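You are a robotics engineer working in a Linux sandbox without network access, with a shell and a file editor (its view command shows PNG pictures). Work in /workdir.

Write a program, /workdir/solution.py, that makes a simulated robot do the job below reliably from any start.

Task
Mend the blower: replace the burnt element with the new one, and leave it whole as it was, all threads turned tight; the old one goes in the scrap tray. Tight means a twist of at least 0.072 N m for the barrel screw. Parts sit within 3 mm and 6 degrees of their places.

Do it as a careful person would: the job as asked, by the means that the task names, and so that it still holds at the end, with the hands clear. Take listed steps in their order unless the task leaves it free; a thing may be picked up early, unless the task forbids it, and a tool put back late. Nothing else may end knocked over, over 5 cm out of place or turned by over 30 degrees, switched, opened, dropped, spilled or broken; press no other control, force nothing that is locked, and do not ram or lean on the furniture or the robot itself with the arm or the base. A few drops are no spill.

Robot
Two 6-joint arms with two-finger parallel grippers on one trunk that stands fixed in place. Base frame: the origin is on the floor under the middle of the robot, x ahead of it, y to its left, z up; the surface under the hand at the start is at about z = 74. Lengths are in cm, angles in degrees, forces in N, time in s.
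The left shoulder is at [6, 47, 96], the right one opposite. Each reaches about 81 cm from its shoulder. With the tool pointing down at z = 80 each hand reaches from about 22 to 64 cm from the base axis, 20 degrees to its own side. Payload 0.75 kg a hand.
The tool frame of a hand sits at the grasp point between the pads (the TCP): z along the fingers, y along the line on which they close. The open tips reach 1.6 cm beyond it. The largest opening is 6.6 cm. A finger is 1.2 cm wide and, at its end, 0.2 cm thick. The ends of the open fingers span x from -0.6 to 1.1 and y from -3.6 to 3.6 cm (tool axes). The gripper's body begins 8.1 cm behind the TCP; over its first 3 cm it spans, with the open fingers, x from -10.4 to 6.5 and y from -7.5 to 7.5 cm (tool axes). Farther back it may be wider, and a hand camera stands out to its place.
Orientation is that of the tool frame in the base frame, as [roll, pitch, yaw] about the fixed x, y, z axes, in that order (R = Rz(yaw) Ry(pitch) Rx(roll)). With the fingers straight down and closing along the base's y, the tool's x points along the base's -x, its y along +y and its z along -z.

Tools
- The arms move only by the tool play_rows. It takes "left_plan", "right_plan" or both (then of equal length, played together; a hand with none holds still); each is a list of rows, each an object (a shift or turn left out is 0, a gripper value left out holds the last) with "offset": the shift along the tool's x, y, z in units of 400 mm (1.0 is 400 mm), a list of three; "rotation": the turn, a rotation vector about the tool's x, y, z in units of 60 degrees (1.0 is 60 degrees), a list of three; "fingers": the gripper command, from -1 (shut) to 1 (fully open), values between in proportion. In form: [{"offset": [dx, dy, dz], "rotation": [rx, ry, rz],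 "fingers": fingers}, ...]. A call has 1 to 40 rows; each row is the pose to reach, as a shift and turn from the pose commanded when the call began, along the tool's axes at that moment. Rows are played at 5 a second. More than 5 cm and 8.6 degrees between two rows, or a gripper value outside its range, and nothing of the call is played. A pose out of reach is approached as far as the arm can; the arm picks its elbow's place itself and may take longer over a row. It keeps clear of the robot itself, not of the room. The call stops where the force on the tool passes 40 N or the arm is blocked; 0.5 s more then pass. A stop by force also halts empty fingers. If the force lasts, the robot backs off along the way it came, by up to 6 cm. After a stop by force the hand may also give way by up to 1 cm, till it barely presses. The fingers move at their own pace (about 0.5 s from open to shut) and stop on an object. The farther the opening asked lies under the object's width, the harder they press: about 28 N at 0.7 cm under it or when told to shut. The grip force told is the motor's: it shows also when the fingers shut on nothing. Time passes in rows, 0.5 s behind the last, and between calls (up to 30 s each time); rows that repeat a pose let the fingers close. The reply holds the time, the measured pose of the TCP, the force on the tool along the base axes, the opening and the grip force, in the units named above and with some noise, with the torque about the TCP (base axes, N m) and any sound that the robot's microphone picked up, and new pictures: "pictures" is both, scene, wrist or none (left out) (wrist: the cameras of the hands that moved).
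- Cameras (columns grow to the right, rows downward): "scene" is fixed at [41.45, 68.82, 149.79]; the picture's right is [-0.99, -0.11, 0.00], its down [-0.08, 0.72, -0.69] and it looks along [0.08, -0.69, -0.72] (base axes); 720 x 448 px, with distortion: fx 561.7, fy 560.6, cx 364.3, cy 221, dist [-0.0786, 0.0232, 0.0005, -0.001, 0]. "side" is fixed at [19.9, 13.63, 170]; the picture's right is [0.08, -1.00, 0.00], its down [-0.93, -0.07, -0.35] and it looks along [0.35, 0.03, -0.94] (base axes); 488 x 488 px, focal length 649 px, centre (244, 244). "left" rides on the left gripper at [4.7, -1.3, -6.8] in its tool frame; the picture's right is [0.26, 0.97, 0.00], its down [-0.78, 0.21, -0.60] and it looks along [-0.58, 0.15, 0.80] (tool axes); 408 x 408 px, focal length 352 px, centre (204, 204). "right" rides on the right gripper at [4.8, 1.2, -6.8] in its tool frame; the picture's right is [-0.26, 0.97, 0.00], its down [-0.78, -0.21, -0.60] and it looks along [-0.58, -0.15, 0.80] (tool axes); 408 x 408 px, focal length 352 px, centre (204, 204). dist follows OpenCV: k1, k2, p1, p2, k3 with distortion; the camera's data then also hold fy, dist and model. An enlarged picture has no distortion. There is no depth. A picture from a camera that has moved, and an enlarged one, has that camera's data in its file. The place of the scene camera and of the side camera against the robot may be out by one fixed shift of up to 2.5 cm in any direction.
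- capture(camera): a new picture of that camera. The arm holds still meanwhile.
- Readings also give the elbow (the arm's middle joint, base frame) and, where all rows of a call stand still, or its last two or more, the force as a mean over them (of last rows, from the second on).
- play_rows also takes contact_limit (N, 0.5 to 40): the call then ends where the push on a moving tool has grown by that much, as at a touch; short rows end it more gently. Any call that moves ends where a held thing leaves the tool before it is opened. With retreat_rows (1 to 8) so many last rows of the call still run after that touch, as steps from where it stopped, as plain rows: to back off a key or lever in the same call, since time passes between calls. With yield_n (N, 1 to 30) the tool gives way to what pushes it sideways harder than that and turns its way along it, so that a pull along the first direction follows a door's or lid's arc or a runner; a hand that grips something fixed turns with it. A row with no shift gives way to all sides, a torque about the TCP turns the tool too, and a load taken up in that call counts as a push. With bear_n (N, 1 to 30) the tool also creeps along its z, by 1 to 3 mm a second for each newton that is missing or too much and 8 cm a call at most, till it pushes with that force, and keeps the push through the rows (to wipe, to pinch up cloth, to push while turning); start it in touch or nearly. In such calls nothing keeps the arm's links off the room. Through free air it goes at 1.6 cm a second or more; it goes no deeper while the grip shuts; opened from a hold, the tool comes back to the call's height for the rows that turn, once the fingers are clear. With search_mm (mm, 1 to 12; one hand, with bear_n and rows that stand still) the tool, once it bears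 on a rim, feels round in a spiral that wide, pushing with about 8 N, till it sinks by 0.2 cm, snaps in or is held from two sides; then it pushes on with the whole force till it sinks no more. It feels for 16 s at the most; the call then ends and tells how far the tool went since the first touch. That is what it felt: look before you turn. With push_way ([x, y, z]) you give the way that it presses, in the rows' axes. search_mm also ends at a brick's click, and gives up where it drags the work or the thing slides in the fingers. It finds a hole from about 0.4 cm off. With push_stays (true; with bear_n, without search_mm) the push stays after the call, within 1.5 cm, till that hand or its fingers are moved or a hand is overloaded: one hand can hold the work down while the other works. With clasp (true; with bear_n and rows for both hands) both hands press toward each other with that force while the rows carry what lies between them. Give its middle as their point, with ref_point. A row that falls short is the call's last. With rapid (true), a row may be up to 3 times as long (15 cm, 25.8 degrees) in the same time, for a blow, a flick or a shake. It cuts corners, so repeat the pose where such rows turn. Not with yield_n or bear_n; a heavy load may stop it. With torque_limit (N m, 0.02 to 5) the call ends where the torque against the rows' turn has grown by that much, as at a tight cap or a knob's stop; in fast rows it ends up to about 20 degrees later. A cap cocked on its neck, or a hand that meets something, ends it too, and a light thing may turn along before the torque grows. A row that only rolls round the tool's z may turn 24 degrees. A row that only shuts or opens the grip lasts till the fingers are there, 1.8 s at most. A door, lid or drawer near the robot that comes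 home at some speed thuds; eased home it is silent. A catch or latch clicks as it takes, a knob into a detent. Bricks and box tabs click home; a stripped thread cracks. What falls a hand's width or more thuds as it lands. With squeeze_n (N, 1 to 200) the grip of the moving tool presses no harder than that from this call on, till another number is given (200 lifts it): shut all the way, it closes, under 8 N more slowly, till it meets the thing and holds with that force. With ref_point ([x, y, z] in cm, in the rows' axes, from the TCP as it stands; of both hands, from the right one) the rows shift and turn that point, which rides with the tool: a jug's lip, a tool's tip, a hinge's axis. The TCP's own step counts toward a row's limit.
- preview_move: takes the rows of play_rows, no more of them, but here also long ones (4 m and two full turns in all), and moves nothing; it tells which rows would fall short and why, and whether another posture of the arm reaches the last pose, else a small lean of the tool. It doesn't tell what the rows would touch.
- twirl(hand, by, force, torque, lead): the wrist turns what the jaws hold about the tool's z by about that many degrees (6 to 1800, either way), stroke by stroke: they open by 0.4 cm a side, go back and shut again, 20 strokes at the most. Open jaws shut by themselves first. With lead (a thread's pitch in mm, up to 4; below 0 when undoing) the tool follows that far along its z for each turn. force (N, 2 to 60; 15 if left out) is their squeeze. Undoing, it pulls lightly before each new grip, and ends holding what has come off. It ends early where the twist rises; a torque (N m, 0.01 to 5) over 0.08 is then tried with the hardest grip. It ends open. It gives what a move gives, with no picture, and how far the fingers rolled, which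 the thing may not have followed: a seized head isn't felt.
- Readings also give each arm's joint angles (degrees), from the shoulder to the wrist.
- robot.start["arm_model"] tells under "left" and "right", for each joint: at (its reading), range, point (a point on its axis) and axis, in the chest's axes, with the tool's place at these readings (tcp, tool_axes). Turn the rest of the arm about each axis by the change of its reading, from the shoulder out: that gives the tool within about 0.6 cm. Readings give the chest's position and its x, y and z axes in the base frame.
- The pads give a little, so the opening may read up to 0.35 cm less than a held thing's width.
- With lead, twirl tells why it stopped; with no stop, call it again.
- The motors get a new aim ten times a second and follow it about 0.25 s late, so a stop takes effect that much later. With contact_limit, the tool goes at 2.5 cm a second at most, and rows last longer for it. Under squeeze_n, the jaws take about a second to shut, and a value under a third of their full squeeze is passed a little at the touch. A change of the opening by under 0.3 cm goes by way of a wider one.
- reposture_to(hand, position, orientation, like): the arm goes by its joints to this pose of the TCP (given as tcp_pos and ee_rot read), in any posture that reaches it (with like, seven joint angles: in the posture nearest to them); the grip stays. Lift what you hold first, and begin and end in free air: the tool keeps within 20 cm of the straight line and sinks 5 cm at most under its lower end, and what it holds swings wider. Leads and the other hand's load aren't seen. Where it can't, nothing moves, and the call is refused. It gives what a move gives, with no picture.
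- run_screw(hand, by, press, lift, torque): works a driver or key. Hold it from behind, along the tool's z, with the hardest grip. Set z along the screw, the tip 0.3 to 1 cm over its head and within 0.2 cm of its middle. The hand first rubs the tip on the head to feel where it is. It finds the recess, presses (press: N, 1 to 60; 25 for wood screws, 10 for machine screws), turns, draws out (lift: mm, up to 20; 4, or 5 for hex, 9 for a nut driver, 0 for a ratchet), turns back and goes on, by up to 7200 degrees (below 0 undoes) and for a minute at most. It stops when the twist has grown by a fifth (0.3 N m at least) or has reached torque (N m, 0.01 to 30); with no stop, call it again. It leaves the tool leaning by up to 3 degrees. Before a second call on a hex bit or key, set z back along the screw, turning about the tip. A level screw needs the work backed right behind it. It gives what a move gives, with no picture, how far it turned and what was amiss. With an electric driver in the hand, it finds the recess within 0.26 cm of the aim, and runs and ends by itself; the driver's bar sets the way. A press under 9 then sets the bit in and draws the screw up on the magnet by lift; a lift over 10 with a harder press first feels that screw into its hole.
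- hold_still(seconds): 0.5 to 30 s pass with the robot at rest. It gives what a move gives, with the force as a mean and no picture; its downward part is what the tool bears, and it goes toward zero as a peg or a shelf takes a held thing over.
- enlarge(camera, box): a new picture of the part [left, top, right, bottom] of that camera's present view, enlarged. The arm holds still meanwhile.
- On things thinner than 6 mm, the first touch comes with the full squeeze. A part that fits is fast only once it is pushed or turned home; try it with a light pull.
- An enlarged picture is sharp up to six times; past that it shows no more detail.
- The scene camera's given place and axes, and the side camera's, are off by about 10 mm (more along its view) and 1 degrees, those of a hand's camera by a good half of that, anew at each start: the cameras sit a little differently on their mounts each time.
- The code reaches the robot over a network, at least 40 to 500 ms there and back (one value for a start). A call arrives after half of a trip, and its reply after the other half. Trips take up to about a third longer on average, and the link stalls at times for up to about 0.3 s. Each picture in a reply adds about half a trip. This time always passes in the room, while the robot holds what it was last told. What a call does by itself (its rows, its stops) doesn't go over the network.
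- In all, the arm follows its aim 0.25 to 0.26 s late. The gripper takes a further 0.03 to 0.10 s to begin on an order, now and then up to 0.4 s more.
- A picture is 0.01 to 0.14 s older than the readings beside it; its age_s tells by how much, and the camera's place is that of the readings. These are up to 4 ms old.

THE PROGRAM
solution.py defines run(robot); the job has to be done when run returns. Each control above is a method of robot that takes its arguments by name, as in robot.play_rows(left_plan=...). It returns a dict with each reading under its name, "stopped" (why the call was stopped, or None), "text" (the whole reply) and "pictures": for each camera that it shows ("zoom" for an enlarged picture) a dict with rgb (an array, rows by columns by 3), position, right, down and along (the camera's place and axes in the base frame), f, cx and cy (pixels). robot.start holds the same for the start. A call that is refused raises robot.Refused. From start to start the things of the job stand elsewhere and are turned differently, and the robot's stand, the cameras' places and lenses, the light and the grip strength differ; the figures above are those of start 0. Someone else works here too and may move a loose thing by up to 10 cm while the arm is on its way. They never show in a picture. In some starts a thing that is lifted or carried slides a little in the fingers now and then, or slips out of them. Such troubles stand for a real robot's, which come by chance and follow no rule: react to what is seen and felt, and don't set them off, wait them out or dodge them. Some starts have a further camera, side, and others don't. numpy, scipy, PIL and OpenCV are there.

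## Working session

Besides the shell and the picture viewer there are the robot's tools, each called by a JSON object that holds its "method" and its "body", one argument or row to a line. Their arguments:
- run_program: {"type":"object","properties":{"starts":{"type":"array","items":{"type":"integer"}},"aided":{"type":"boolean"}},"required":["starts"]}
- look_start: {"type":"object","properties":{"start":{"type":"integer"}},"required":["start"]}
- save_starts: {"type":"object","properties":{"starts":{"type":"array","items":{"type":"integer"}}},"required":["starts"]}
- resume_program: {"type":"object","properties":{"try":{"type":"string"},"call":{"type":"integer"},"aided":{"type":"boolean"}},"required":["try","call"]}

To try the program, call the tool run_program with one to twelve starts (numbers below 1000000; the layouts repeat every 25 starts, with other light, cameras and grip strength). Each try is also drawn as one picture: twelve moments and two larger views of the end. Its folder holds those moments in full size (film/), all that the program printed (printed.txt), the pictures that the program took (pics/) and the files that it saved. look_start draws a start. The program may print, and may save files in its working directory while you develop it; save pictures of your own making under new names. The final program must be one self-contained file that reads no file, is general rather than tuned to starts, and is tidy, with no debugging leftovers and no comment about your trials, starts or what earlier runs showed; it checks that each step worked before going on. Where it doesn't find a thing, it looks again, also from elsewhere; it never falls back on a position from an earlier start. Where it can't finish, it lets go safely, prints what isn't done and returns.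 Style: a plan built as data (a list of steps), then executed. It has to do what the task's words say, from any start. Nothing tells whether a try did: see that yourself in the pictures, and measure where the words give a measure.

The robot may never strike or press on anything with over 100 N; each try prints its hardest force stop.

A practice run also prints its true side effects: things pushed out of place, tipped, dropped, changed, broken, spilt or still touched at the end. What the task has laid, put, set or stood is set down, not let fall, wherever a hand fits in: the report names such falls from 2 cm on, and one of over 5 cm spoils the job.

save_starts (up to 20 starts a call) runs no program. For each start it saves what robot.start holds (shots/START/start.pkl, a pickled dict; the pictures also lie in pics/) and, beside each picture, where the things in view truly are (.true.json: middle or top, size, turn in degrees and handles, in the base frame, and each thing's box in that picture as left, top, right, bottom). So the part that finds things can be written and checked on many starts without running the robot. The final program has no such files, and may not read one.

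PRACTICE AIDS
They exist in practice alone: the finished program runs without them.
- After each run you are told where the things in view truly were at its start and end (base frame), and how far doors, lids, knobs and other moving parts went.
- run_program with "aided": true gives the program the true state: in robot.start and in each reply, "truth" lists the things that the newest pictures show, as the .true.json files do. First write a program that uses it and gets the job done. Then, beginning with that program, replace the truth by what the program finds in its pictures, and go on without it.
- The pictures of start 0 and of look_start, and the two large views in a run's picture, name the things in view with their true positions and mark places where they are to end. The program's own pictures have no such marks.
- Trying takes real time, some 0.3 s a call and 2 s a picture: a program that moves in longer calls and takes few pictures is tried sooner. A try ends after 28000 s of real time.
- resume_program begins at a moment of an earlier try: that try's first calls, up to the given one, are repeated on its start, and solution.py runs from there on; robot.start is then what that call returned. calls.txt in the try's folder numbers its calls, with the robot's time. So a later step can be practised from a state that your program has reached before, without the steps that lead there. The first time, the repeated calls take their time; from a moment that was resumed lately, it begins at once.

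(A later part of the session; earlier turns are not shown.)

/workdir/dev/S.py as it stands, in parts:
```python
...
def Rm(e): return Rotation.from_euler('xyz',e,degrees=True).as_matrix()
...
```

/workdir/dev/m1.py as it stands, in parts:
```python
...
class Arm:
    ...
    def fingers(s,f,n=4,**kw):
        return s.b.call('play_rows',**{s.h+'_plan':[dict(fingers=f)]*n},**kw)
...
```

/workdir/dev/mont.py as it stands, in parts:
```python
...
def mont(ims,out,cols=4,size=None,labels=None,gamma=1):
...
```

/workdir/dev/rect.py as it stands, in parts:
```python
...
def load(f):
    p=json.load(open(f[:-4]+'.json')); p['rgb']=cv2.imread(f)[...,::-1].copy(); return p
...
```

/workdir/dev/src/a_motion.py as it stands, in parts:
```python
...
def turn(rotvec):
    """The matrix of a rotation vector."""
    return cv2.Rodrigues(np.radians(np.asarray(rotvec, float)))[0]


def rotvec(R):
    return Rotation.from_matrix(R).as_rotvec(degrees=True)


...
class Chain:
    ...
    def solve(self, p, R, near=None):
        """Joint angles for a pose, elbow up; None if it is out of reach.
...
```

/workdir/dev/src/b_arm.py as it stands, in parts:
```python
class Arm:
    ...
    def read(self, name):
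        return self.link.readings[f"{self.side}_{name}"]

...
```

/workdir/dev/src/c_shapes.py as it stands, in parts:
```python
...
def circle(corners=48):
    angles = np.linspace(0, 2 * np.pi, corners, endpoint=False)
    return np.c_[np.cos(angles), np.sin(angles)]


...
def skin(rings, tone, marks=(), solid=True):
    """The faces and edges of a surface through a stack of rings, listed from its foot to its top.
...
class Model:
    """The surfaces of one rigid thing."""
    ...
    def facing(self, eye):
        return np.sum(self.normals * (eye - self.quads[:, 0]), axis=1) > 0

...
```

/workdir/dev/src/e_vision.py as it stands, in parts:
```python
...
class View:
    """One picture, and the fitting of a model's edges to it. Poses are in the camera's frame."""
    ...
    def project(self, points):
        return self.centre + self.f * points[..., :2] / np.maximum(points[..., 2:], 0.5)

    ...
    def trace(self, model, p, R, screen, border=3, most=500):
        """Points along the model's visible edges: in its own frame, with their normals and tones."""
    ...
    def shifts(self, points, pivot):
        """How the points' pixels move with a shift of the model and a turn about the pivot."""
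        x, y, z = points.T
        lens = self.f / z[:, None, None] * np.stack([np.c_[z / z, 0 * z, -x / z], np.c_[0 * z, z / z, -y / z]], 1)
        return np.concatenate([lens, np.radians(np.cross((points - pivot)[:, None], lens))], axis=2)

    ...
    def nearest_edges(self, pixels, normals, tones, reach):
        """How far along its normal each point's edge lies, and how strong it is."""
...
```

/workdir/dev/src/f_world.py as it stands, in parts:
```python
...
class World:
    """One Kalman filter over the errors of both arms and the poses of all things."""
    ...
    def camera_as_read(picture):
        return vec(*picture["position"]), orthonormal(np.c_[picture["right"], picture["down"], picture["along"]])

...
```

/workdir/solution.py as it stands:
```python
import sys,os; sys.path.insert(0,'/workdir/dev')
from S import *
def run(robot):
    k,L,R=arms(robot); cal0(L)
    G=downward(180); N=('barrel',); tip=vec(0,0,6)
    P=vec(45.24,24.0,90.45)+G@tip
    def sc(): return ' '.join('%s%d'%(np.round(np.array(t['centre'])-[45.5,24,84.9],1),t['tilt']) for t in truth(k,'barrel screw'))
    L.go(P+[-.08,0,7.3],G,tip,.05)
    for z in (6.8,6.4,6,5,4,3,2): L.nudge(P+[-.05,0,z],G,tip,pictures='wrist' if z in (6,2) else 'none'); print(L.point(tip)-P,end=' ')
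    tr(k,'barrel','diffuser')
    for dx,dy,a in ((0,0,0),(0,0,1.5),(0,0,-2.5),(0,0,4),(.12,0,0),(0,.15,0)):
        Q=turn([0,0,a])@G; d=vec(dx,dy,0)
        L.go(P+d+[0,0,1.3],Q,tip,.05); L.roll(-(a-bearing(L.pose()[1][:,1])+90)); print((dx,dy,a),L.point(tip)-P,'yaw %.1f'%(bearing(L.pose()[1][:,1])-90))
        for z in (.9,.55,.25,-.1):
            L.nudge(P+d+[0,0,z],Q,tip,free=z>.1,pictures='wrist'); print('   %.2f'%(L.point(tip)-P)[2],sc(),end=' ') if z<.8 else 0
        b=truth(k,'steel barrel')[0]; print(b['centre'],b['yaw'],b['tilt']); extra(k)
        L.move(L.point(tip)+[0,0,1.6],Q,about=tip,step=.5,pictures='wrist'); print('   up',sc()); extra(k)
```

```bash
cd /workdir; cat dev/lib0.py dev/mont.py; ls runs shots | head -100; ls shots/0 shots/0/pics; python3 -c "
import json
for t in json.load(open('shots/0/pics/000_scene.true.json')) if 0 else []: pass
import glob
f=sorted(glob.glob('shots/0/pics/*scene*true*'))[0]
d=json.load(open(f))
print(type(d))
for t in (d if isinstance(d,list) else d.get('things',d)): print(t)
"
```

```text
import numpy as np, cv2, time, pickle
from scipy.spatial.transform import Rotation as Rot
np.set_printoptions(precision=2,suppress=True,linewidth=200)
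def Rm(e): return Rot.from_euler('xyz',e,degrees=True).as_matrix()
def rv(R): return Rot.from_matrix(R).as_rotvec(degrees=True)
def Rv(v): return Rot.from_rotvec(v,degrees=True).as_matrix()
def down(yaw=0): return Rv([0,0,yaw])@np.diag([-1.,1,-1])
class Bot:
    def __init__(s,robot):
        s.r=robot; s.last=robot.start; s.log=[]; s.n=0
        s.cmd={h:s.pose(h) for h in ('left','right')}
    def pose(s,h): return np.array(s.last[h+'_tcp_pos'],float),Rm(s.last[h+'_ee_rot'])
    def call(s,name,**kw):
        t=time.time()
        r=getattr(s.r,name)(**kw); s.n+=1
        if 'left_tcp_pos' in r: s.last=r
        s.dt=time.time()-t
        return r
    def show(s,h,tag=''):
        r=s.last
        print(s.n,tag,'t',r['time'],h,r[h+'_tcp_pos'],r[h+'_ee_rot'],'F',r[h+'_wrist_force'],'M',r[h+'_moment'],'gap',r[h+'_finger_gap'],r[h+'_grasp_force'],'stop',r['stopped'],'real %.1f'%s.dt)
    def move(s,h,p=None,R=None,step=3.,astep=7.,hold=0,fingers=None,**kw):
        p0,R0=s.cmd[h]
        p=p0 if p is None else np.array(p,float); R=R0 if R is None else R
        d=R0.T@(p-p0); w=rv(R0.T@R)
        n=int(max(1,np.ceil(np.linalg.norm(d)/step),np.ceil(np.linalg.norm(w)/astep)))
        if n+hold>40:
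            s.move(h,(p+p0)/2,R0@Rv(w/2),step,astep,0,fingers); return s.move(h,p,R,step,astep,hold,fingers,**kw)
        rows=[dict(offset=list(map(float,d*min(1,i/n)/40)),rotation=list(map(float,w*min(1,i/n)/60))) for i in range(1,n+1+hold)]
        if fingers is not None:
            for r in rows: r['fingers']=fingers
        r=s.call('play_rows',**{h+'_plan':rows},**kw)
        s.cmd[h]=(p,R)
        return r
    def goto(s,h,p,R,it=3,**kw):
        p=np.array(p,float)
        s.move(h,p,R,**kw)
        for i in range(it):
            q,Q=s.pose(h); c,C=s.cmd[h]
            s.move(h,c+p-q,R@Q.T@C)
    def truth(s,r=None):
        r=r or s.last
        for t in r.get('truth',[]): print('   ',t)
class Cam:
    def __init__(s,p):
        s.C=np.array(p['position'],float); R=np.array([p['right'],p['down'],p['along']],float).T
        U,_,V=np.linalg.svd(R); s.R=U@V; s.f=p['f']; s.c=np.array([p['cx'],p['cy']],float); s.rgb=p.get('rgb')
    def proj(s,X):
        Y=(np.asarray(X,float)-s.C)@s.R
        return s.f*Y[...,:2]/Y[...,2:]+s.c
    def ray(s,uv):
        d=(np.asarray(uv,float)-s.c)/s.f
        d=np.concatenate([d,np.ones(d.shape[:-1]+(1,))],-1)@s.R.T
        return d/np.linalg.norm(d,axis=-1,keepdims=True)
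    def onz(s,uv,z):
        d=s.ray(uv); return s.C+d*((z-s.C[2])/d[...,2:])
def slim(r): return {k:v for k,v in r.items() if k not in('pictures','text')}
def zoom_at(b,cam,full,X,size):
    u=Cam(full).proj(X); h=size/2
    box=[float(u[0]-h),float(u[1]-h),float(u[0]+h),float(u[1]+h)]
    return b.call('enlarge',camera=cam,box=box)['pictures']['zoom']
def brief(b,names=None):
    r=b.last
    for t in r.get('truth',[]):
        if 'centre' in t and (names is None or any(n in t['name'] for n in names)): print('     ',t['name'],t['centre'],t.get('size'),t.get('yaw'),t.get('tilt'),t.get('foot_top_z'))
def extra(b):
    L=[l for l in b.last['text'].split('\n') if not l.startswith(('time:','left_','right_','chest','left joints','right joints'))]
    if L: print('   TEXT',L)
import sys,glob,numpy as np,cv2
def mont(ims,out,cols=4,size=None,labels=None,gamma=1):
    ims=[cv2.imread(i)[...,::-1] if isinstance(i,str) else i for i in ims]
    size=size or max(max(i.shape[:2]) for i in ims)
    rows=(len(ims)+cols-1)//cols
    W=np.zeros((rows*size,cols*size,3),np.uint8)
    for k,i in enumerate(ims):
        s=size/max(i.shape[:2]); i=cv2.resize(np.ascontiguousarray(i),(int(i.shape[1]*s+1e-6),int(i.shape[0]*s+1e-6)),interpolation=cv2.INTER_AREA if s<1 else cv2.INTER_CUBIC)
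        if gamma!=1: i=(255*(i/255.)**gamma).astype(np.uint8)
        if i.ndim==2: i=np.dstack([i]*3)
        i=i.copy(); cv2.putText(i,str(labels[k] if labels else k),(3,14),0,.45,(255,255,0),1)
        W[k//cols*size:k//cols*size+i.shape[0],k%cols*size:k%cols*size+i.shape[1]]=i
    cv2.imwrite(out,W[...,::-1])
if __name__=='__main__':
    import os
    fs=sys.argv[3:]
    mont(fs,'/workdir/pics/a.png',int(sys.argv[1]),int(sys.argv[2]),[os.path.basename(f)[:-4] for f in fs],float(os.environ.get('G',1)))
runs:
003_start0
004_start6
005_start0
006_start0
007_start0
008_start0
009_start0
009_start1
009_start2
009_start3
010_start0
011_start0
012_start0
012_start1
012_start10
012_start11
012_start2
012_start3
012_start4
012_start5
012_start6
012_start7
012_start8
012_start9
013_start0
014_start0
015_start0
016_start0
017_start0
018_start0
019_start0
020_start0
021_start1
021_start4
022_start0
023_start0
023_start4
024_start4
024_start5
024_start7
025_start4
026_start1
026_start13
026_start2
027_start4
027_start5
027_start7
028_start0
028_start1
028_start13
029_start0
029_start13
030_start0
031_start0
032_start0
033_start0
034_start0
035_start0
036_start0
037_start0
038_start0
039_start0
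040_start0
041_start0
042_start0
043_start0
044_start0
045_start0
046_start0
047_start0
048_start0
049_start0

shots:
0
1
10
11
12
13
14
15
16
17
18
19
2
20
21
22
23
24
25
26
27
28
29
3
4
shots/0:
pics
start.pkl

shots/0/pics:
000_left.json
000_left.png
000_left.true.json
000_right.json
000_right.png
000_right.true.json
000_scene.json
000_scene.png
000_scene.true.json
000_side.json
000_side.png
000_side.true.json
<class 'dict'>
{'name': 'steel barrel', 'centre': [45.5, 24.0, 88.1], 'size': [7.3, 3.3, 7.5], 'yaw': -90.0, 'tilt': 0, 'foot_top_z': [84.4, 91.9], 'box': [360, 287, 386, 304]}
{'name': 'heat guard', 'centre': [45.5, 24.0, 87.3], 'size': [8.2, 8.2, 5.8], 'yaw': -90.0, 'tilt': 0, 'foot_top_z': [84.4, 90.2], 'box': [342, 286, 402, 344]}
{'name': 'new element', 'centre': [54.9, 2.4, 76.1], 'size': [2.3, 2.3, 6.1], 'yaw': -71.0, 'tilt': 90, 'foot_top_z': [74.5, 77.6], 'box': [314, 230, 349, 247]}
{'name': 'nozzle', 'centre': [45.5, 24.0, 93.5], 'size': [3.3, 3.3, 4.4], 'yaw': -90.0, 'tilt': 0, 'foot_top_z': [91.3, 95.7], 'box': [360, 261, 386, 295]}
{'name': 'scrap tray', 'top': [51.0, -6.0, 75.3], 'size': [11.0, 8.0], 'yaw': -90.0}
{'name': 'cross screwdriver', 'centre': [34.0, 0.0, 76.4], 'size': [20.4, 3.4, 3.1], 'yaw': 90.0, 'tilt': 0, 'foot_top_z': [74.9, 78.0], 'handles': [[34.0, -5.6, 76.4]], 'box': [447, 195, 460, 287]}
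{'name': 'hand blower', 'centre': [49.2, 24.0, 79.8], 'size': [14.0, 20.5, 9.9], 'yaw': -90.0, 'tilt': 0, 'foot_top_z': [74.9, 84.8], 'box': [274, 308, 417, 401]}
{'name': 'blower kit board', 'centre': [44.0, 24.0, 74.9], 'size': [84.0, 34.0, 1.9], 'yaw': -90.0, 'tilt': 0, 'foot_top_z': [74.0, 75.9], 'box': [238, 167, 498, 456]}
{'name': 'scrap tray', 'centre': [51.0, -6.0, 76.3], 'size': [12.0, 9.0, 2.8], 'yaw': -90.0, 'tilt': 0, 'foot_top_z': [74.9, 77.7], 'box': [331, 178, 387, 235]}
```

View /workdir/start0/pics/000_scene.png

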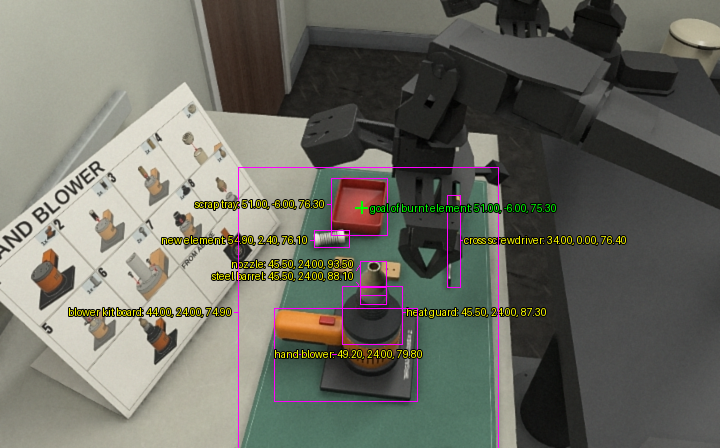

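```bash
cd /workdir; python3 -c "
import pickle,sys,numpy as np
sys.path.insert(0,'dev')
from mont import mont
v=pickle.load(open('runs/006_start0/views.pkl','rb'))
print(type(v),len(v),type(v[0]),[type(x) for x in v[0]] if not isinstance(v[0],dict) else v[0].keys())
ims=[]
for e in v:
    p=[x for x in e if isinstance(x,dict) and 'rgb' in x][0] if not isinstance(e,dict) else e
    ims.append(p['rgb'])
mont(ims[:50:2],'pics/a.png',5,300)
"; cat runs/006_start0/solution.py; ls runs/008_start0/pics runs/04[4-9]*/pics | grep -v json | head -150
```

```text
<class 'list'> 50 <class 'tuple'> [<class 'dict'>, <class 'dict'>]
import sys,os; sys.path.insert(0,'/workdir/dev')
from lib0 import *
def run(robot):
    b=Bot(robot); h='left'; D=[]
    side=robot.start['pictures']['side']
    b.move('right',[30,-25,108],down(0))
    # gripper shape: tool level, pointing along -y
    R0=Rv([-70,0,0])@down(0)
    b.move(h,[40,20,112],down(0))
    G=[]
    for roll in (0,90):
      for f in (1,-1):
        R=Rv([-90,0,0])@down(0)@Rv([0,0,roll])
        b.move(h,[42,5,115],R,fingers=f,hold=3); b.show(h)
        p,Q=b.pose(h)
        z=zoom_at(b,'side',side,p-Q[:,2]*6,260); G.append((slim(b.last),z))
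        z=zoom_at(b,'side',side,p-Q[:,2]*2,110); G.append((slim(b.last),z))
    pickle.dump(G,open('grip.pkl','wb'))
    b.move(h,[38,24,112],down(0),fingers=1)
    rng=np.random.default_rng(0)
    def shot():
        r=b.call('capture',camera=h); D.append((slim(b.last),r['pictures'][h]))
    B=np.array([45.5,24,84.])
    for yaw in (0,-45,-90,-135,-90,0,45,90,135,45):
      for k in range(5):
        tilt=rng.uniform(-1,1,3)*[20,20,0]+[0,12,0]
        R=Rv([0,0,yaw])@Rv(tilt)@down(0)
        # camera axis toward the blower
        d=rng.uniform(27,36)
        ax=R@np.array([-0.38,0.15,0.91])
        C=B+rng.uniform(-2,2,3)-ax*d
        p=C-R@np.array([4.75,-1.25,-6.66])
        if p[2]<101: p-=ax*(101-p[2])/abs(ax[2])
        b.move(h,p,R,hold=2); b.show(h); shot()
    pickle.dump(D,open('views.pkl','wb'))
runs/008_start0/pics:
019_zoom.png
024_left.png
024_scene.png
025_left.png
026_left.png
031_left.png
034_left.png
037_left.png
037_scene.png
040_left.png
040_scene.png
045_left.png
045_scene.png
046_left.png
047_left.png
048_left.png
048_scene.png

runs/044_start0/pics:
418_right.png
418_scene.png
426_right.png
426_scene.png
432_left.png

runs/045_start0/pics:
434_left.png
440_left.png
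441_left.png
443_left.png
444_left.png
445_left.png
445_scene.png
446_left.png
447_left.png
448_left.png
448_scene.png
449_left.png
450_left.png
451_left.png
451_scene.png
452_zoom.png

runs/046_start0/pics:
453_zoom.png
458_left.png
459_left.png
460_left.png
461_left.png
462_left.png
463_left.png
464_left.png
464_scene.png
465_left.png
468_left.png
470_left.png
471_zoom.png
474_left.png
475_left.png
476_left.png
477_left.png
477_scene.png
478_left.png
479_left.png
480_left.png
480_scene.png
481_left.png
482_left.png
482_scene.png
483_zoom.png

runs/047_start0/pics:
486_zoom.png
489_left.png
490_left.png
491_left.png
492_left.png
493_left.png
494_left.png
498_left.png
500_left.png
503_left.png
504_left.png
505_left.png
506_left.png
507_left.png
508_left.png
509_left.png
510_left.png
513_left.png
514_zoom.png
517_left.png

runs/048_start0/pics:
518_left.png
528_left.png
541_left.png
556_left.png
565_left.png
574_left.png
585_left.png
592_left.png
599_left.png
610_left.png

runs/049_start0/pics:
454_zoom.png
466_left.png
470_left.png
474_left.png
475_left.png
476_left.png
477_left.png
478_left.png
486_left.png
487_left.png
488_left.png
489_left.png
491_left.png
495_left.png
496_left.png
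497_left.png
498_left.png
499_left.png
510_left.png
511_left.png
512_left.png
513_left.png
514_left.png
520_left.png
521_left.png
522_left.png
523_left.png
524_left.png
536_left.png
537_left.png
538_left.png
539_left.png
540_left.png
```

View /workdir/pics/a.png

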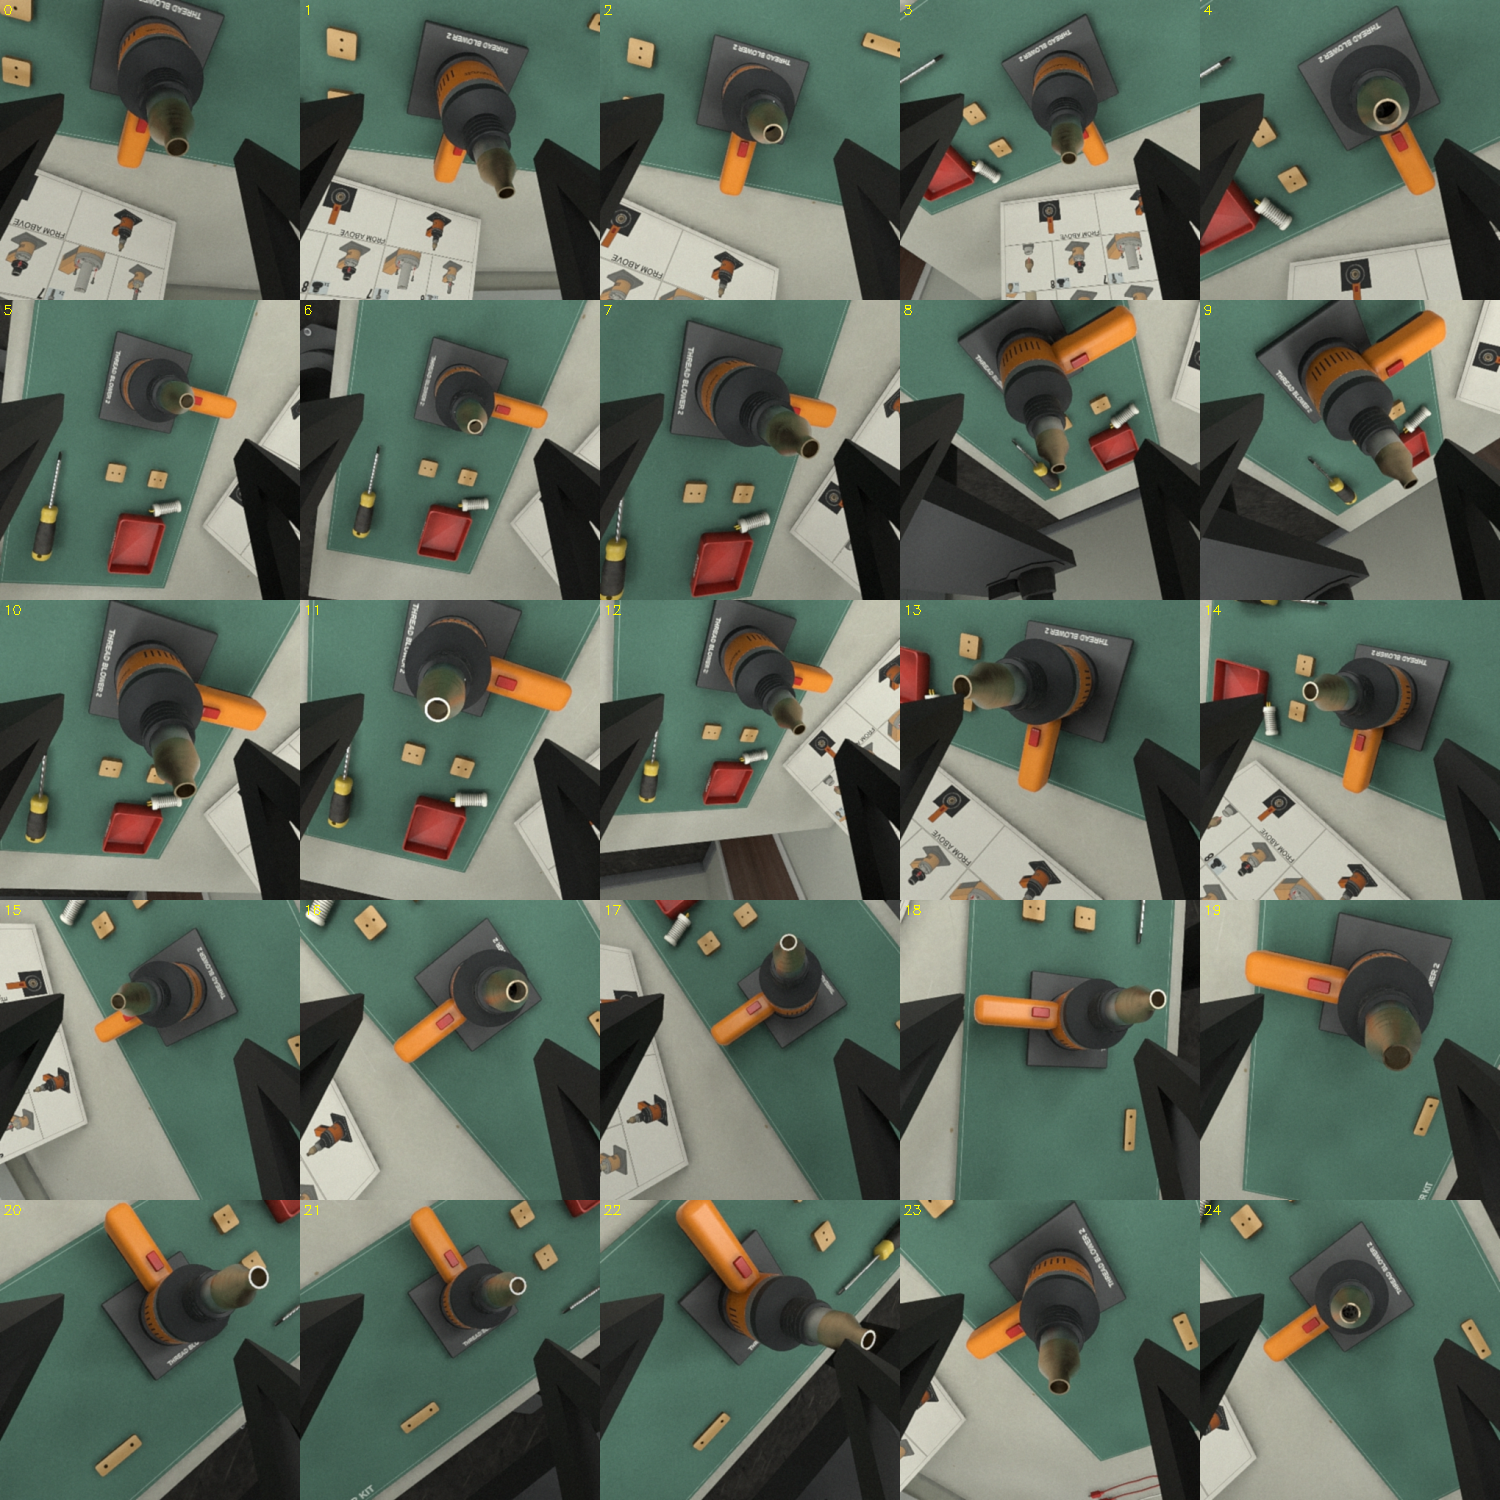

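```bash
cd /workdir; cat dev/sfm.py | head -80; echo ------; cat dev/rect.py; ls -la pics | head -30; ls runs/006_start0; python3 -c "
import pickle,sys,numpy as np
sys.path.insert(0,'dev')
from mont import mont
d=pickle.load(open('runs/012_start0/fingers.pkl','rb'))
ims=[p['rgb'] for r,p in d['left']]+[p['rgb'] for r,p in d['right']]
print([r['left_finger_gap'] for r,p in d['left']])
mont(ims,'pics/a.png',len(ims)//4+ (len(ims)%4>0),330,gamma=0.6)
"
```

```text
import sys; sys.path.insert(0,'/workdir/dev')
from rect import *
from scipy.optimize import least_squares
from scipy.sparse import lil_matrix
def sfm(D,maskfn=None,ang=25):
    cams=[Cam(d[1]) for d in D]
    sift=cv2.SIFT_create(contrastThreshold=0.015)
    g=[cv2.cvtColor(c.rgb,cv2.COLOR_RGB2GRAY) for c in cams]
    mask=(np.percentile(g,85,axis=0)>55).astype(np.uint8); mask=cv2.erode(mask,np.ones((9,9)))
    K=[sift.detectAndCompute(x,mask) for x in g]
    P=[np.array([k.pt for k in kk[0]])+.25 for kk in K]
    par={}
    def find(a):
        while par.setdefault(a,a)!=a: a=par[a]
        return a
    bf=cv2.BFMatcher()
    for i in range(len(D)):
      for j in range(i):
        m=[a for a,b in bf.knnMatch(K[i][1],K[j][1],2) if a.distance<.72*b.distance]
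        if len(m)<12: continue
        a=P[i][[x.queryIdx for x in m]]; b=P[j][[x.trainIdx for x in m]]
        Km=np.array([[352.2,0,204],[0,352.2,204],[0,0,1]])
        E,inl=cv2.findEssentialMat(a,b,Km,cv2.RANSAC,.999,.8)
        if inl is None or inl.sum()<12: continue
        for x,k in zip(m,inl.ravel()):
            if k: par[find((i,x.queryIdx))]=find((j,x.trainIdx))
    T={}
    for a in list(par): T.setdefault(find(a),[]).append(a)
    T=[t for t in T.values() if len(t)>=3 and len({a[0] for a in t})==len(t)]
    X=[];obs=[]
    for t in T:
        A=np.zeros((3,3));b=np.zeros(3)
        for i,k in t:
            d=cams[i].ray(P[i][k]); M=np.eye(3)-np.outer(d,d); A+=M;b+=M@cams[i].C
        if np.linalg.eigvalsh(A)[0]<.01: continue
        x=np.linalg.solve(A,b)
        if x[2]<68 or x[2]>102 or max(np.linalg.norm(cams[i].proj(x)-P[i][k]) for i,k in t)>40: continue
        for i,k in t: obs.append((i,len(X),*P[i][k]))
        X.append(x)
    obs=np.array(obs);X=np.array(X); print(len(X),len(obs),np.bincount(obs[:,0].astype(int),minlength=len(D)))
    ci=obs[:,0].astype(int);pi=obs[:,1].astype(int);n=len(D)
    C=np.array([c.C for c in cams]);R=np.array([c.R for c in cams]);C0=C.copy();R0=R.copy()
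    import scipy.sparse as sp, scipy.sparse.linalg as spl
    for it in range(40):
        Y=np.einsum('ni,nij->nj',X[pi]-C[ci],R[ci]); uv=352.2*Y[:,:2]/Y[:,2:]+204; r=obs[:,2:]-uv
        e=np.linalg.norm(r,axis=1); sc=max(.5,10*.75**it); w=1/(1+(e/sc)**2)
        Jp=np.zeros((len(r),2,3));Jp[:,0,0]=Jp[:,1,1]=352.2/Y[:,2];Jp[:,:,2]=-352.2*Y[:,:2]/Y[:,2:]**2
        JX=np.einsum('nab,ncb->nac',Jp,R[ci]); Jw=np.cross(JX,(X[pi]-C[ci])[:,None,:])
        J=np.concatenate([-JX,Jw,JX],2)*w[:,None,None]**.5
        cols=np.concatenate([ci[:,None]*6+np.arange(6),6*n+pi[:,None]*3+np.arange(3)],1)
        J=sp.csr_matrix((J.ravel(),(np.repeat(np.arange(2*len(r)),9),np.repeat(cols,2,0).ravel())),shape=(2*len(r),6*n+3*len(X)))
        pw=np.r_[np.tile([.01]*3+[2]*3,n),np.full(3*len(X),1e-3)]
        pr=np.r_[np.c_[C0-C,Rot.from_matrix(R0@R.transpose(0,2,1)).as_rotvec()].ravel(),np.zeros(3*len(X))]
        d=spl.spsolve((J.T@J+sp.diags(pw)).tocsc(),J.T@(r*w[:,None]**.5).ravel()+pw*pr)
        dc=d[:6*n].reshape(n,6);C=C+dc[:,:3];R=Rot.from_rotvec(dc[:,3:]).as_matrix()@R;X=X+d[6*n:].reshape(-1,3)
    print('median',np.median(e),(e<1).mean())
    return C,R,X,np.bincount(ci[e<1],minlength=n)
if __name__=='__main__':
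    D=pickle.load(open(sys.argv[1],'rb'))
    C,R,X,cnt=sfm(D); pickle.dump((C,R,X,cnt),open(sys.argv[1][:-4]+'_sfm.pkl','wb'))
    for d,c,r,k in zip(D,C,R,cnt):
        m=Cam(d[1]); print(k,c-m.C,rv(r@m.R.T),rv(m.R.T@r),d[0].get('left_joint angles'))
------
import sys,json; sys.path.insert(0,'/workdir/dev')
from lib0 import *
from mont import *
def load(f):
    p=json.load(open(f[:-4]+'.json')); p['rgb']=cv2.imread(f)[...,::-1].copy(); return p
def rect(cam,o,ex,ey,w,h,s=40,grid=1,lab=True):
    # plane picture: origin o at centre, ex to the right, ey up
    u,v=np.meshgrid((np.arange(int(w*s))+.5)/s-w/2,h/2-(np.arange(int(h*s))+.5)/s)
    uv=cam.proj(np.array(o)+u[...,None]*np.array(ex)+v[...,None]*np.array(ey)).astype(np.float32)-.5
    im=cv2.remap(np.ascontiguousarray(cam.rgb),uv[...,0],uv[...,1],cv2.INTER_CUBIC)
    if grid:
      for a in np.arange(-int(w/2/grid),int(w/2/grid)+1)*grid:
        for b in np.arange(-int(h/2/grid),int(h/2/grid)+1)*grid:
            cv2.circle(im,(int((a+w/2)*s),int((h/2-b)*s)),1 if (a or b) else 3,(255,255,0) if a and b else (255,0,0),-1)
    return im
total 13784
drwxr-xr-x 2 agent agent    4096 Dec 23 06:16 .
drwxr-xr-x 7 agent agent    4096 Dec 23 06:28 ..
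-rw-r--r-- 1 agent agent 3317661 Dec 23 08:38 a.png
-rw-r--r-- 1 agent agent 2860733 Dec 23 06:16 b.png
-rw-r--r-- 1 agent agent 3754993 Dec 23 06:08 scenes.png
-rw-r--r-- 1 agent agent 4167063 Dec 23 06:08 sides.png
calls.txt
film
film.png
grip.pkl
pics
printed.txt
solution.py
views.pkl
views_sfm.pkl
[6.6, 5.3, 4.0, 2.6, 1.3, 0.0]
```

View /workdir/pics/a.png

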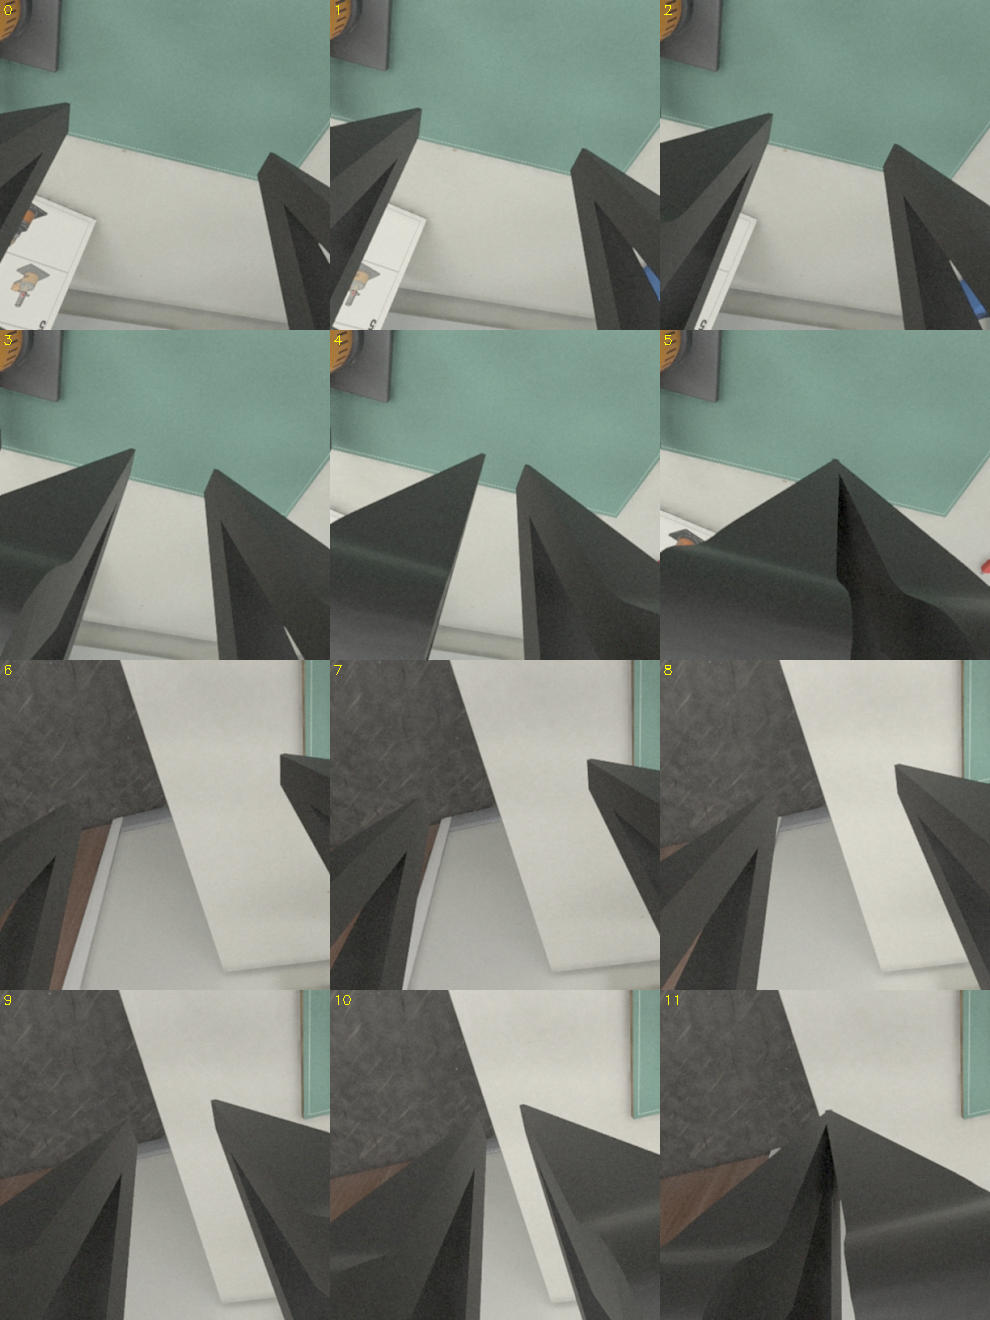

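```bash
cd /workdir; cat > dev/tune.py <<'EOF'
import sys,json,os
sys.path.insert(0,'/workdir/dev')
exec(open('/workdir/dev/S.py').read())
from mont import mont
def loadpic(f):
    p=json.load(open(f[:-4]+'.json')); p['rgb']=cv2.imread(f)[...,::-1].copy(); return p
COL={ANY:(255,255,0),PALE:(255,255,255),DARK:(0,255,255),WARM:(255,0,0),COOL:(0,0,255),GREEN:(0,255,0),NOT_GREEN:(255,0,255)}
NOSCREEN=np.zeros((0,4,3))
def faces_of(items):
    F=[m.quads[m.solid&m.facing(-R.T@p)]@R.T+p for m,p,R in items]
    return np.concatenate(F) if F else NOSCREEN
def overlay(view,items,scale=2,gamma=.7,crop=None,extra=[],pad=20):
    im=(255*(view.rgb/255)**gamma).astype(np.uint8); P=[];T=[]
    for k,(m,p,R) in enumerate(items):
        loc,n,t=view.trace(m,p,R,faces_of([x for j,x in enumerate(items) if j!=k]+extra),most=700)
        P.append(view.project(loc@R.T+p));T.append(t)
    x0=y0=0
    if crop is not None:
        Q=np.vstack([P[k] for k in crop])
        if len(Q):
            c=(Q.min(0)+Q.max(0))/2;h=int(min(np.ptp(Q,axis=0).max()/2+pad,view.size.min()/2-1)); c=np.clip(c,h,view.size-h-1).astype(int)
            x0,y0=c-h; im=im[y0:y0+2*h,x0:x0+2*h]; scale=scale*408/(2*h)
    im=cv2.resize(im,None,fx=scale,fy=scale,interpolation=cv2.INTER_CUBIC)
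    for p,t in zip(np.vstack(P),np.concatenate(T)):
        q=(p-[x0,y0]+.5)*scale-.5
        cv2.circle(im,(int(q[0]*16),int(q[1]*16)),10,COL[t],-1,cv2.LINE_AA,4)
    return im
def anchor(model,loc):
    a,b=model.ends[:,0],model.ends[:,1]; d=b-a; L=np.maximum((d*d).sum(1),1e-9)
    t=np.clip((loc@d.T-(a*d).sum(1))/L,0,1)
    dist=(loc*loc).sum(1)[:,None]-2*(loc@a.T+t*(loc@d.T))+(a*a).sum(1)+2*t*(a*d).sum(1)+t*t*L
    e=dist.argmin(1); return e,t[np.arange(len(e)),e][:,None]
def tune(scene,P,shots,sig,reaches=(8,6,4,3,3,2,2),fixed=(),psig=0.5,verbose=True):
    """scene(P,shot)->list of (model,p,R) in shot frame; shot: dict(view,group,p,R) ; groups share a 6-dof correction with prior sig (about frame origin).
    Items flagged by a 4th element False are only occluders."""
    names=[k for k in P if k not in fixed]; P0=dict(P); groups=sorted({s['group'] for s in shots}); n=len(names); N=n+6*len(groups)
    for s in shots: s.setdefault('p0',s['p']); s.setdefault('R0',s['R'])
    for reach in reaches:
        H=np.zeros((N,N));g=np.zeros(N);res=[];cache={}
        for s in shots:
            key=s.get('key')
            if key not in cache or key is None:
                cache[key]=[scene(P,s)]+[scene({**P,k:P[k]+1e-3},s) for k in names]
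            S=cache[key]; v=s['view']; place=lambda it:(it[0],s['p']+s['R']@it[1],s['R']@it[2])
            items=[place(it) for it in S[0]]; gi=n+6*groups.index(s['group']); s['res']=[]
            for k,(m,p,R) in enumerate(items):
                if len(S[0][k])>3: continue
                loc,nor,t=v.trace(m,p,R,np.concatenate([faces_of([x for j,x in enumerate(items) if j!=k]),s.get('screen',NOSCREEN)]))
                if len(loc)<3: continue
                pts=loc@R.T+p; pix=v.project(pts); miss,st=v.nearest_edges(pix,nor,t,reach)
                w=np.clip((st-1.5)/6,0,1)/(1+(miss/(.6*reach))**2)**2*0.3/.25
                J=np.zeros((len(loc),N)); J[:,gi:gi+6]=np.einsum('ni,nij->nj',nor,v.shifts(pts,s['p']))
                J[:,gi:gi+6]=J[:,gi:gi+6]
                e,u=anchor(m,loc); base=v.project((m.ends[e,0]*(1-u)+m.ends[e,1]*u)@R.T+p)
                for j in range(n):
                    m2,p2,R2=place(S[1+j][k])
                    J[:,j]=((v.project((m2.ends[e,0]*(1-u)+m2.ends[e,1]*u)@R2.T+p2)-base)*nor).sum(1)/1e-3
                idx=np.r_[0:n,gi:gi+6]; Jc=J[:,idx]
                H[np.ix_(idx,idx)]+=(Jc.T*w)@Jc; g[idx]+=(Jc.T*w)@miss; r=np.where(st>3,miss,9); res.append(r); s['res'].append(r)
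        for j,k in enumerate(names): H[j,j]+=1/psig**2; g[j]+=(P0[k]-P[k])/psig**2
        for i,G in enumerate(groups):
            s=[s for s in shots if s['group']==G][0]; d=np.r_[s['p0']-s['p'],rotvec(s['R0']@s['R'].T)]; W=np.linalg.inv(sig) if np.ndim(sig)==2 else np.diag(1/np.square(sig))
            H[n+6*i:n+6*i+6,n+6*i:n+6*i+6]+=W; g[n+6*i:n+6*i+6]+=W@d
        d=np.linalg.solve(H,g)
        for j,k in enumerate(names): P[k]+=d[j]
        for s in shots:
            c=d[n+6*groups.index(s['group']):][:6]; s['p']=s['p']+c[:3]; s['R']=turn(c[3:])@s['R']
        r=np.abs(np.concatenate(res))
        if verbose: print(reach,'median %.2f in1 %.2f'%(np.median(r),(r<1).mean()),flush=True)
    sd=np.sqrt(np.diag(np.linalg.inv(H)))
    print(', '.join('%s=%.3f(%.3f)'%(k,P[k],e) for k,e in zip(names,sd)))
    return P
EOF
cat > dev/src/d_models.py <<'EOF'
MODELS={}
EOF
cat > dev/t_fing.py <<'EOF'
exec(open('/workdir/dev/tune.py').read())
P=dict(xa=-.35,xb=.85,z=1.6,t=.2,i0=0,xA=-1.6,xB=2.1,iA=.1,iB=.1,oA=1.3,oB=1.3)
ZB=-2.0
def hand(P,gap):
    S=[]
    for sg in (1,-1):
        h=gap/2
        back=[[P['xB'],h+P['iB'],ZB],[P['xB'],h+P['oB'],ZB],[P['xA'],h+P['oA'],ZB],[P['xA'],h+P['iA'],ZB]]
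        tip=[[P['xb'],h+P['i0'],P['z']],[P['xb'],h+P['t'],P['z']],[P['xa'],h+P['t'],P['z']],[P['xa'],h+P['i0'],P['z']]]
        r=np.array([back,tip,[np.mean(tip,0)]*4])*[1,sg,1]
        S.append(skin(r[:,::sg],DARK))
    return Model(*S)
def scene(P,s): return [(hand(P,s['gap']),np.zeros(3),np.eye(3))]
shots=[]
for k in range(12):
    d=pickle.load(open('runs/012_start%d/fingers.pkl'%k,'rb'))
    for side in ('left','right'):
        for r,pic in d[side][:5]:
            eye,ax=World.camera_as_read(pic); p,R=vec(*r[side+'_tcp_pos']),Rm(r[side+'_ee_rot'])
            if r is d[side][0][0]: p0,R0=ax.T@(p-eye),ax.T@R
            shots.append(dict(view=View(pic),group=(k,side),p=p0,R=R0,gap=r[side+'_finger_gap'],key=r[side+'_finger_gap']))
        print(k,side,-R0.T@p0,rotvec(R0),[r[side+'_finger_gap'] for r,p in d[side]])
# coarse start by search on each group
for G in sorted({s['group'] for s in shots}):
    ss=[s for s in shots if s['group']==G]; s=ss[2]
    ch,cov,f,c=s['view'].fit(hand(P,s['gap']),s['p'],s['R'],np.diag(vec(.4,.4,.4,1,1,1)**2),NOSCREEN)
    print(G,ch,f,c)
    for x in ss: x['p0'],x['R0']=x['p'],x['R']; x['p'],x['R']=x['p']+ch[:3],turn(ch[3:])@x['R']
tune(scene,P,shots,vec(.4,.4,.4,.6,.6,.6),reaches=(20,20,15,10,8,6,4,3,2,2),fixed=['z'])
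pickle.dump((P,[(s['group'],s['p'],s['R'],s['p0'],s['R0']) for s in shots]),open('dev/fing.pkl','wb'))
mont([overlay(s['view'],[(hand(P,s['gap']),s['p'],s['R'])]) for s in shots[0:24:2]],'pics/a.png',4,450)
EOF
time python3 dev/t_fing.py
```

```text
0 left [ 4.76 -1.21 -6.63] [ 31.18  24.06 -72.55] [6.6, 5.3, 4.0, 2.6, 1.3, 0.0]
0 right [ 4.79  1.22 -6.79] [  25.67   33.45 -100.93] [6.6, 5.3, 4.0, 2.6, 1.3, 0.0]
1 left [ 4.73 -1.29 -6.68] [ 31.11  24.03 -72.42] [6.6, 5.3, 4.0, 2.6, 1.3, 0.0]
1 right [ 4.74  1.32 -6.79] [  25.74   33.37 -100.74] [6.6, 5.3, 4.0, 2.6, 1.3, 0.0]
2 left [ 4.69 -1.23 -6.62] [ 31.15  24.03 -72.41] [6.61, 5.29, 4.0, 2.59, 1.3, 0.0]
2 right [ 4.86  1.3  -6.79] [  25.72   33.44 -100.8 ] [6.61, 5.29, 4.0, 2.59, 1.3, 0.0]
3 left [ 4.71 -1.23 -6.66] [ 31.25  23.94 -72.49] [6.6, 5.28, 4.0, 2.6, 1.28, 0.0]
3 right [ 4.84  1.27 -6.78] [  25.69   33.35 -100.92] [6.6, 5.28, 4.0, 2.6, 1.28, 0.0]
4 left [ 4.72 -1.24 -6.61] [ 31.18  23.97 -72.32] [6.6, 5.3, 4.0, 2.6, 1.3, 0.0]
4 right [ 4.83  1.3  -6.84] [  25.69   33.4  -100.75] [6.6, 5.3, 4.0, 2.6, 1.3, 0.0]
5 left [ 4.77 -1.24 -6.68] [ 31.08  23.94 -72.37] [6.6, 5.3, 4.0, 2.6, 1.3, 0.0]
5 right [ 4.81  1.22 -6.78] [  25.63   33.38 -100.73] [6.6, 5.3, 4.0, 2.6, 1.3, 0.0]
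6 left [ 4.71 -1.27 -6.63] [ 31.08  23.98 -72.44] [6.59, 5.29, 4.0, 2.59, 1.29, 0.0]
6 right [ 4.72  1.36 -6.81] [  25.7    33.38 -100.82] [6.59, 5.29, 4.0, 2.59, 1.29, 0.0]
7 left [ 4.78 -1.26 -6.65] [ 31.2   23.93 -72.41] [6.6, 5.29, 4.0, 2.6, 1.31, 0.0]
7 right [ 4.75  1.19 -6.8 ] [  25.74   33.31 -100.87] [6.6, 5.29, 4.0, 2.6, 1.31, 0.0]
8 left [ 4.76 -1.28 -6.6 ] [ 31.12  24.04 -72.44] [6.6, 5.3, 4.0, 2.6, 1.3, 0.0]
8 right [ 4.73  1.34 -6.81] [  25.59   33.44 -100.8 ] [6.6, 5.3, 4.0, 2.6, 1.3, 0.0]
9 left [ 4.71 -1.27 -6.63] [ 31.15  23.93 -72.41] [6.61, 5.29, 4.0, 2.59, 1.3, 0.0]
9 right [ 4.8   1.31 -6.78] [  25.68   33.35 -100.73] [6.61, 5.29, 4.0, 2.59, 1.3, 0.0]
10 left [ 4.76 -1.27 -6.67] [ 31.27  24.03 -72.45] [6.6, 5.3, 4.0, 2.6, 1.3, 0.0]
10 right [ 4.68  1.29 -6.8 ] [  25.8    33.35 -100.8 ] [6.6, 5.3, 4.0, 2.6, 1.3, 0.0]
11 left [ 4.75 -1.27 -6.65] [ 31.12  23.97 -72.38] [6.6, 5.3, 4.0, 2.6, 1.3, 0.0]
11 right [ 4.66  1.26 -6.78] [  25.71   33.42 -100.74] [6.6, 5.3, 4.0, 2.6, 1.3, 0.0]
(0, 'left') [0.08 0.56 0.13 3.08 1.86 1.49] 0.541501976284585 253
(0, 'right') [ 0.07  0.39 -0.69  2.07  2.67  2.8 ] 0.4752851711026616 263
(1, 'left') [-0.04 -0.48 -0.27  2.41  2.18  4.56] 0.5019762845849802 253
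(1, 'right') [ 0.43  0.72  0.99  1.39 -0.58 -0.84] 0.41964285714285715 224
(2, 'left') [-0.05  0.09  0.21  4.32  1.67  1.25] 0.516 250
(2, 'right') [-0.49  0.33 -0.2   1.7   1.99  2.88] 0.5148936170212766 235
(3, 'left') [-0.12  0.57  0.07  3.18  1.68  0.92] 0.5637065637065637 259
(3, 'right') [ 0.1   0.02  1.54 -0.62 -1.58 -3.13] 0.3891625615763547 203
(4, 'left') [-0.48 -0.3   0.26  2.1   3.23  3.52] 0.5785123966942148 242
(4, 'right') [-0.28  0.   -0.39  2.8   2.07  2.71] 0.5619834710743802 242
(5, 'left') [0.11 0.25 0.69 3.93 1.72 0.34] 0.5397489539748954 239
(5, 'right') [-0.66  0.06  0.21  1.75  0.46  3.72] 0.5132743362831859 226
(6, 'left') [-0.16  0.   -0.19  1.49  2.69  2.54] 0.488 250
(6, 'right') [-0.11 -0.22 -0.72 -0.92 -0.49 -1.45] 0.3346613545816733 251
(7, 'left') [-0.33  0.02  0.07  3.58  0.89  0.28] 0.5059760956175299 251
(7, 'right') [-0.64  0.3   0.41  1.43  2.23  2.24] 0.5925925925925926 162
(8, 'left') [0.1  0.48 0.13 3.22 1.75 1.71] 0.5140562248995983 249
(8, 'right') [-0.1  -0.23 -0.43  3.44  1.74  3.77] 0.5685483870967742 248
(9, 'left') [ 0.34  0.14 -0.55 -0.88  2.    2.92] 0.44313725490196076 255
(9, 'right') [ 0.1   0.35  0.15  3.3  -1.24 -1.1 ] 0.5060240963855421 249
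(10, 'left') [-0.16  0.76  0.38  2.62  2.06  0.26] 0.5330739299610895 257
(10, 'right') [-0.3   0.39 -0.15  1.78  1.98  3.03] 0.5439330543933054 239
(11, 'left') [0.11 0.1  0.05 3.65 1.53 0.99] 0.5222672064777328 247
(11, 'right') [-0.2   0.13 -0.6   3.1   2.24  2.98] 0.5826771653543307 254
20 median 2.95 in1 0.31
20 median 1.70 in1 0.36
15 median 0.94 in1 0.52
10 median 0.38 in1 0.80
8 median 0.17 in1 0.89
6 median 0.13 in1 0.90
4 median 0.13 in1 0.90
3 median 0.12 in1 0.90
2 median 0.12 in1 0.91
2 median 0.12 in1 0.91
xa=-0.309(0.078), xb=0.686(0.078), t=0.163(0.002), i0=-0.002(0.001), xA=-1.589(0.078), xB=1.397(0.078), iA=0.354(0.001), iB=0.394(0.003), oA=1.300(0.500), oB=1.780(0.005)
real	0m13.775s
user	0m16.982s
sys	0m1.724s
```

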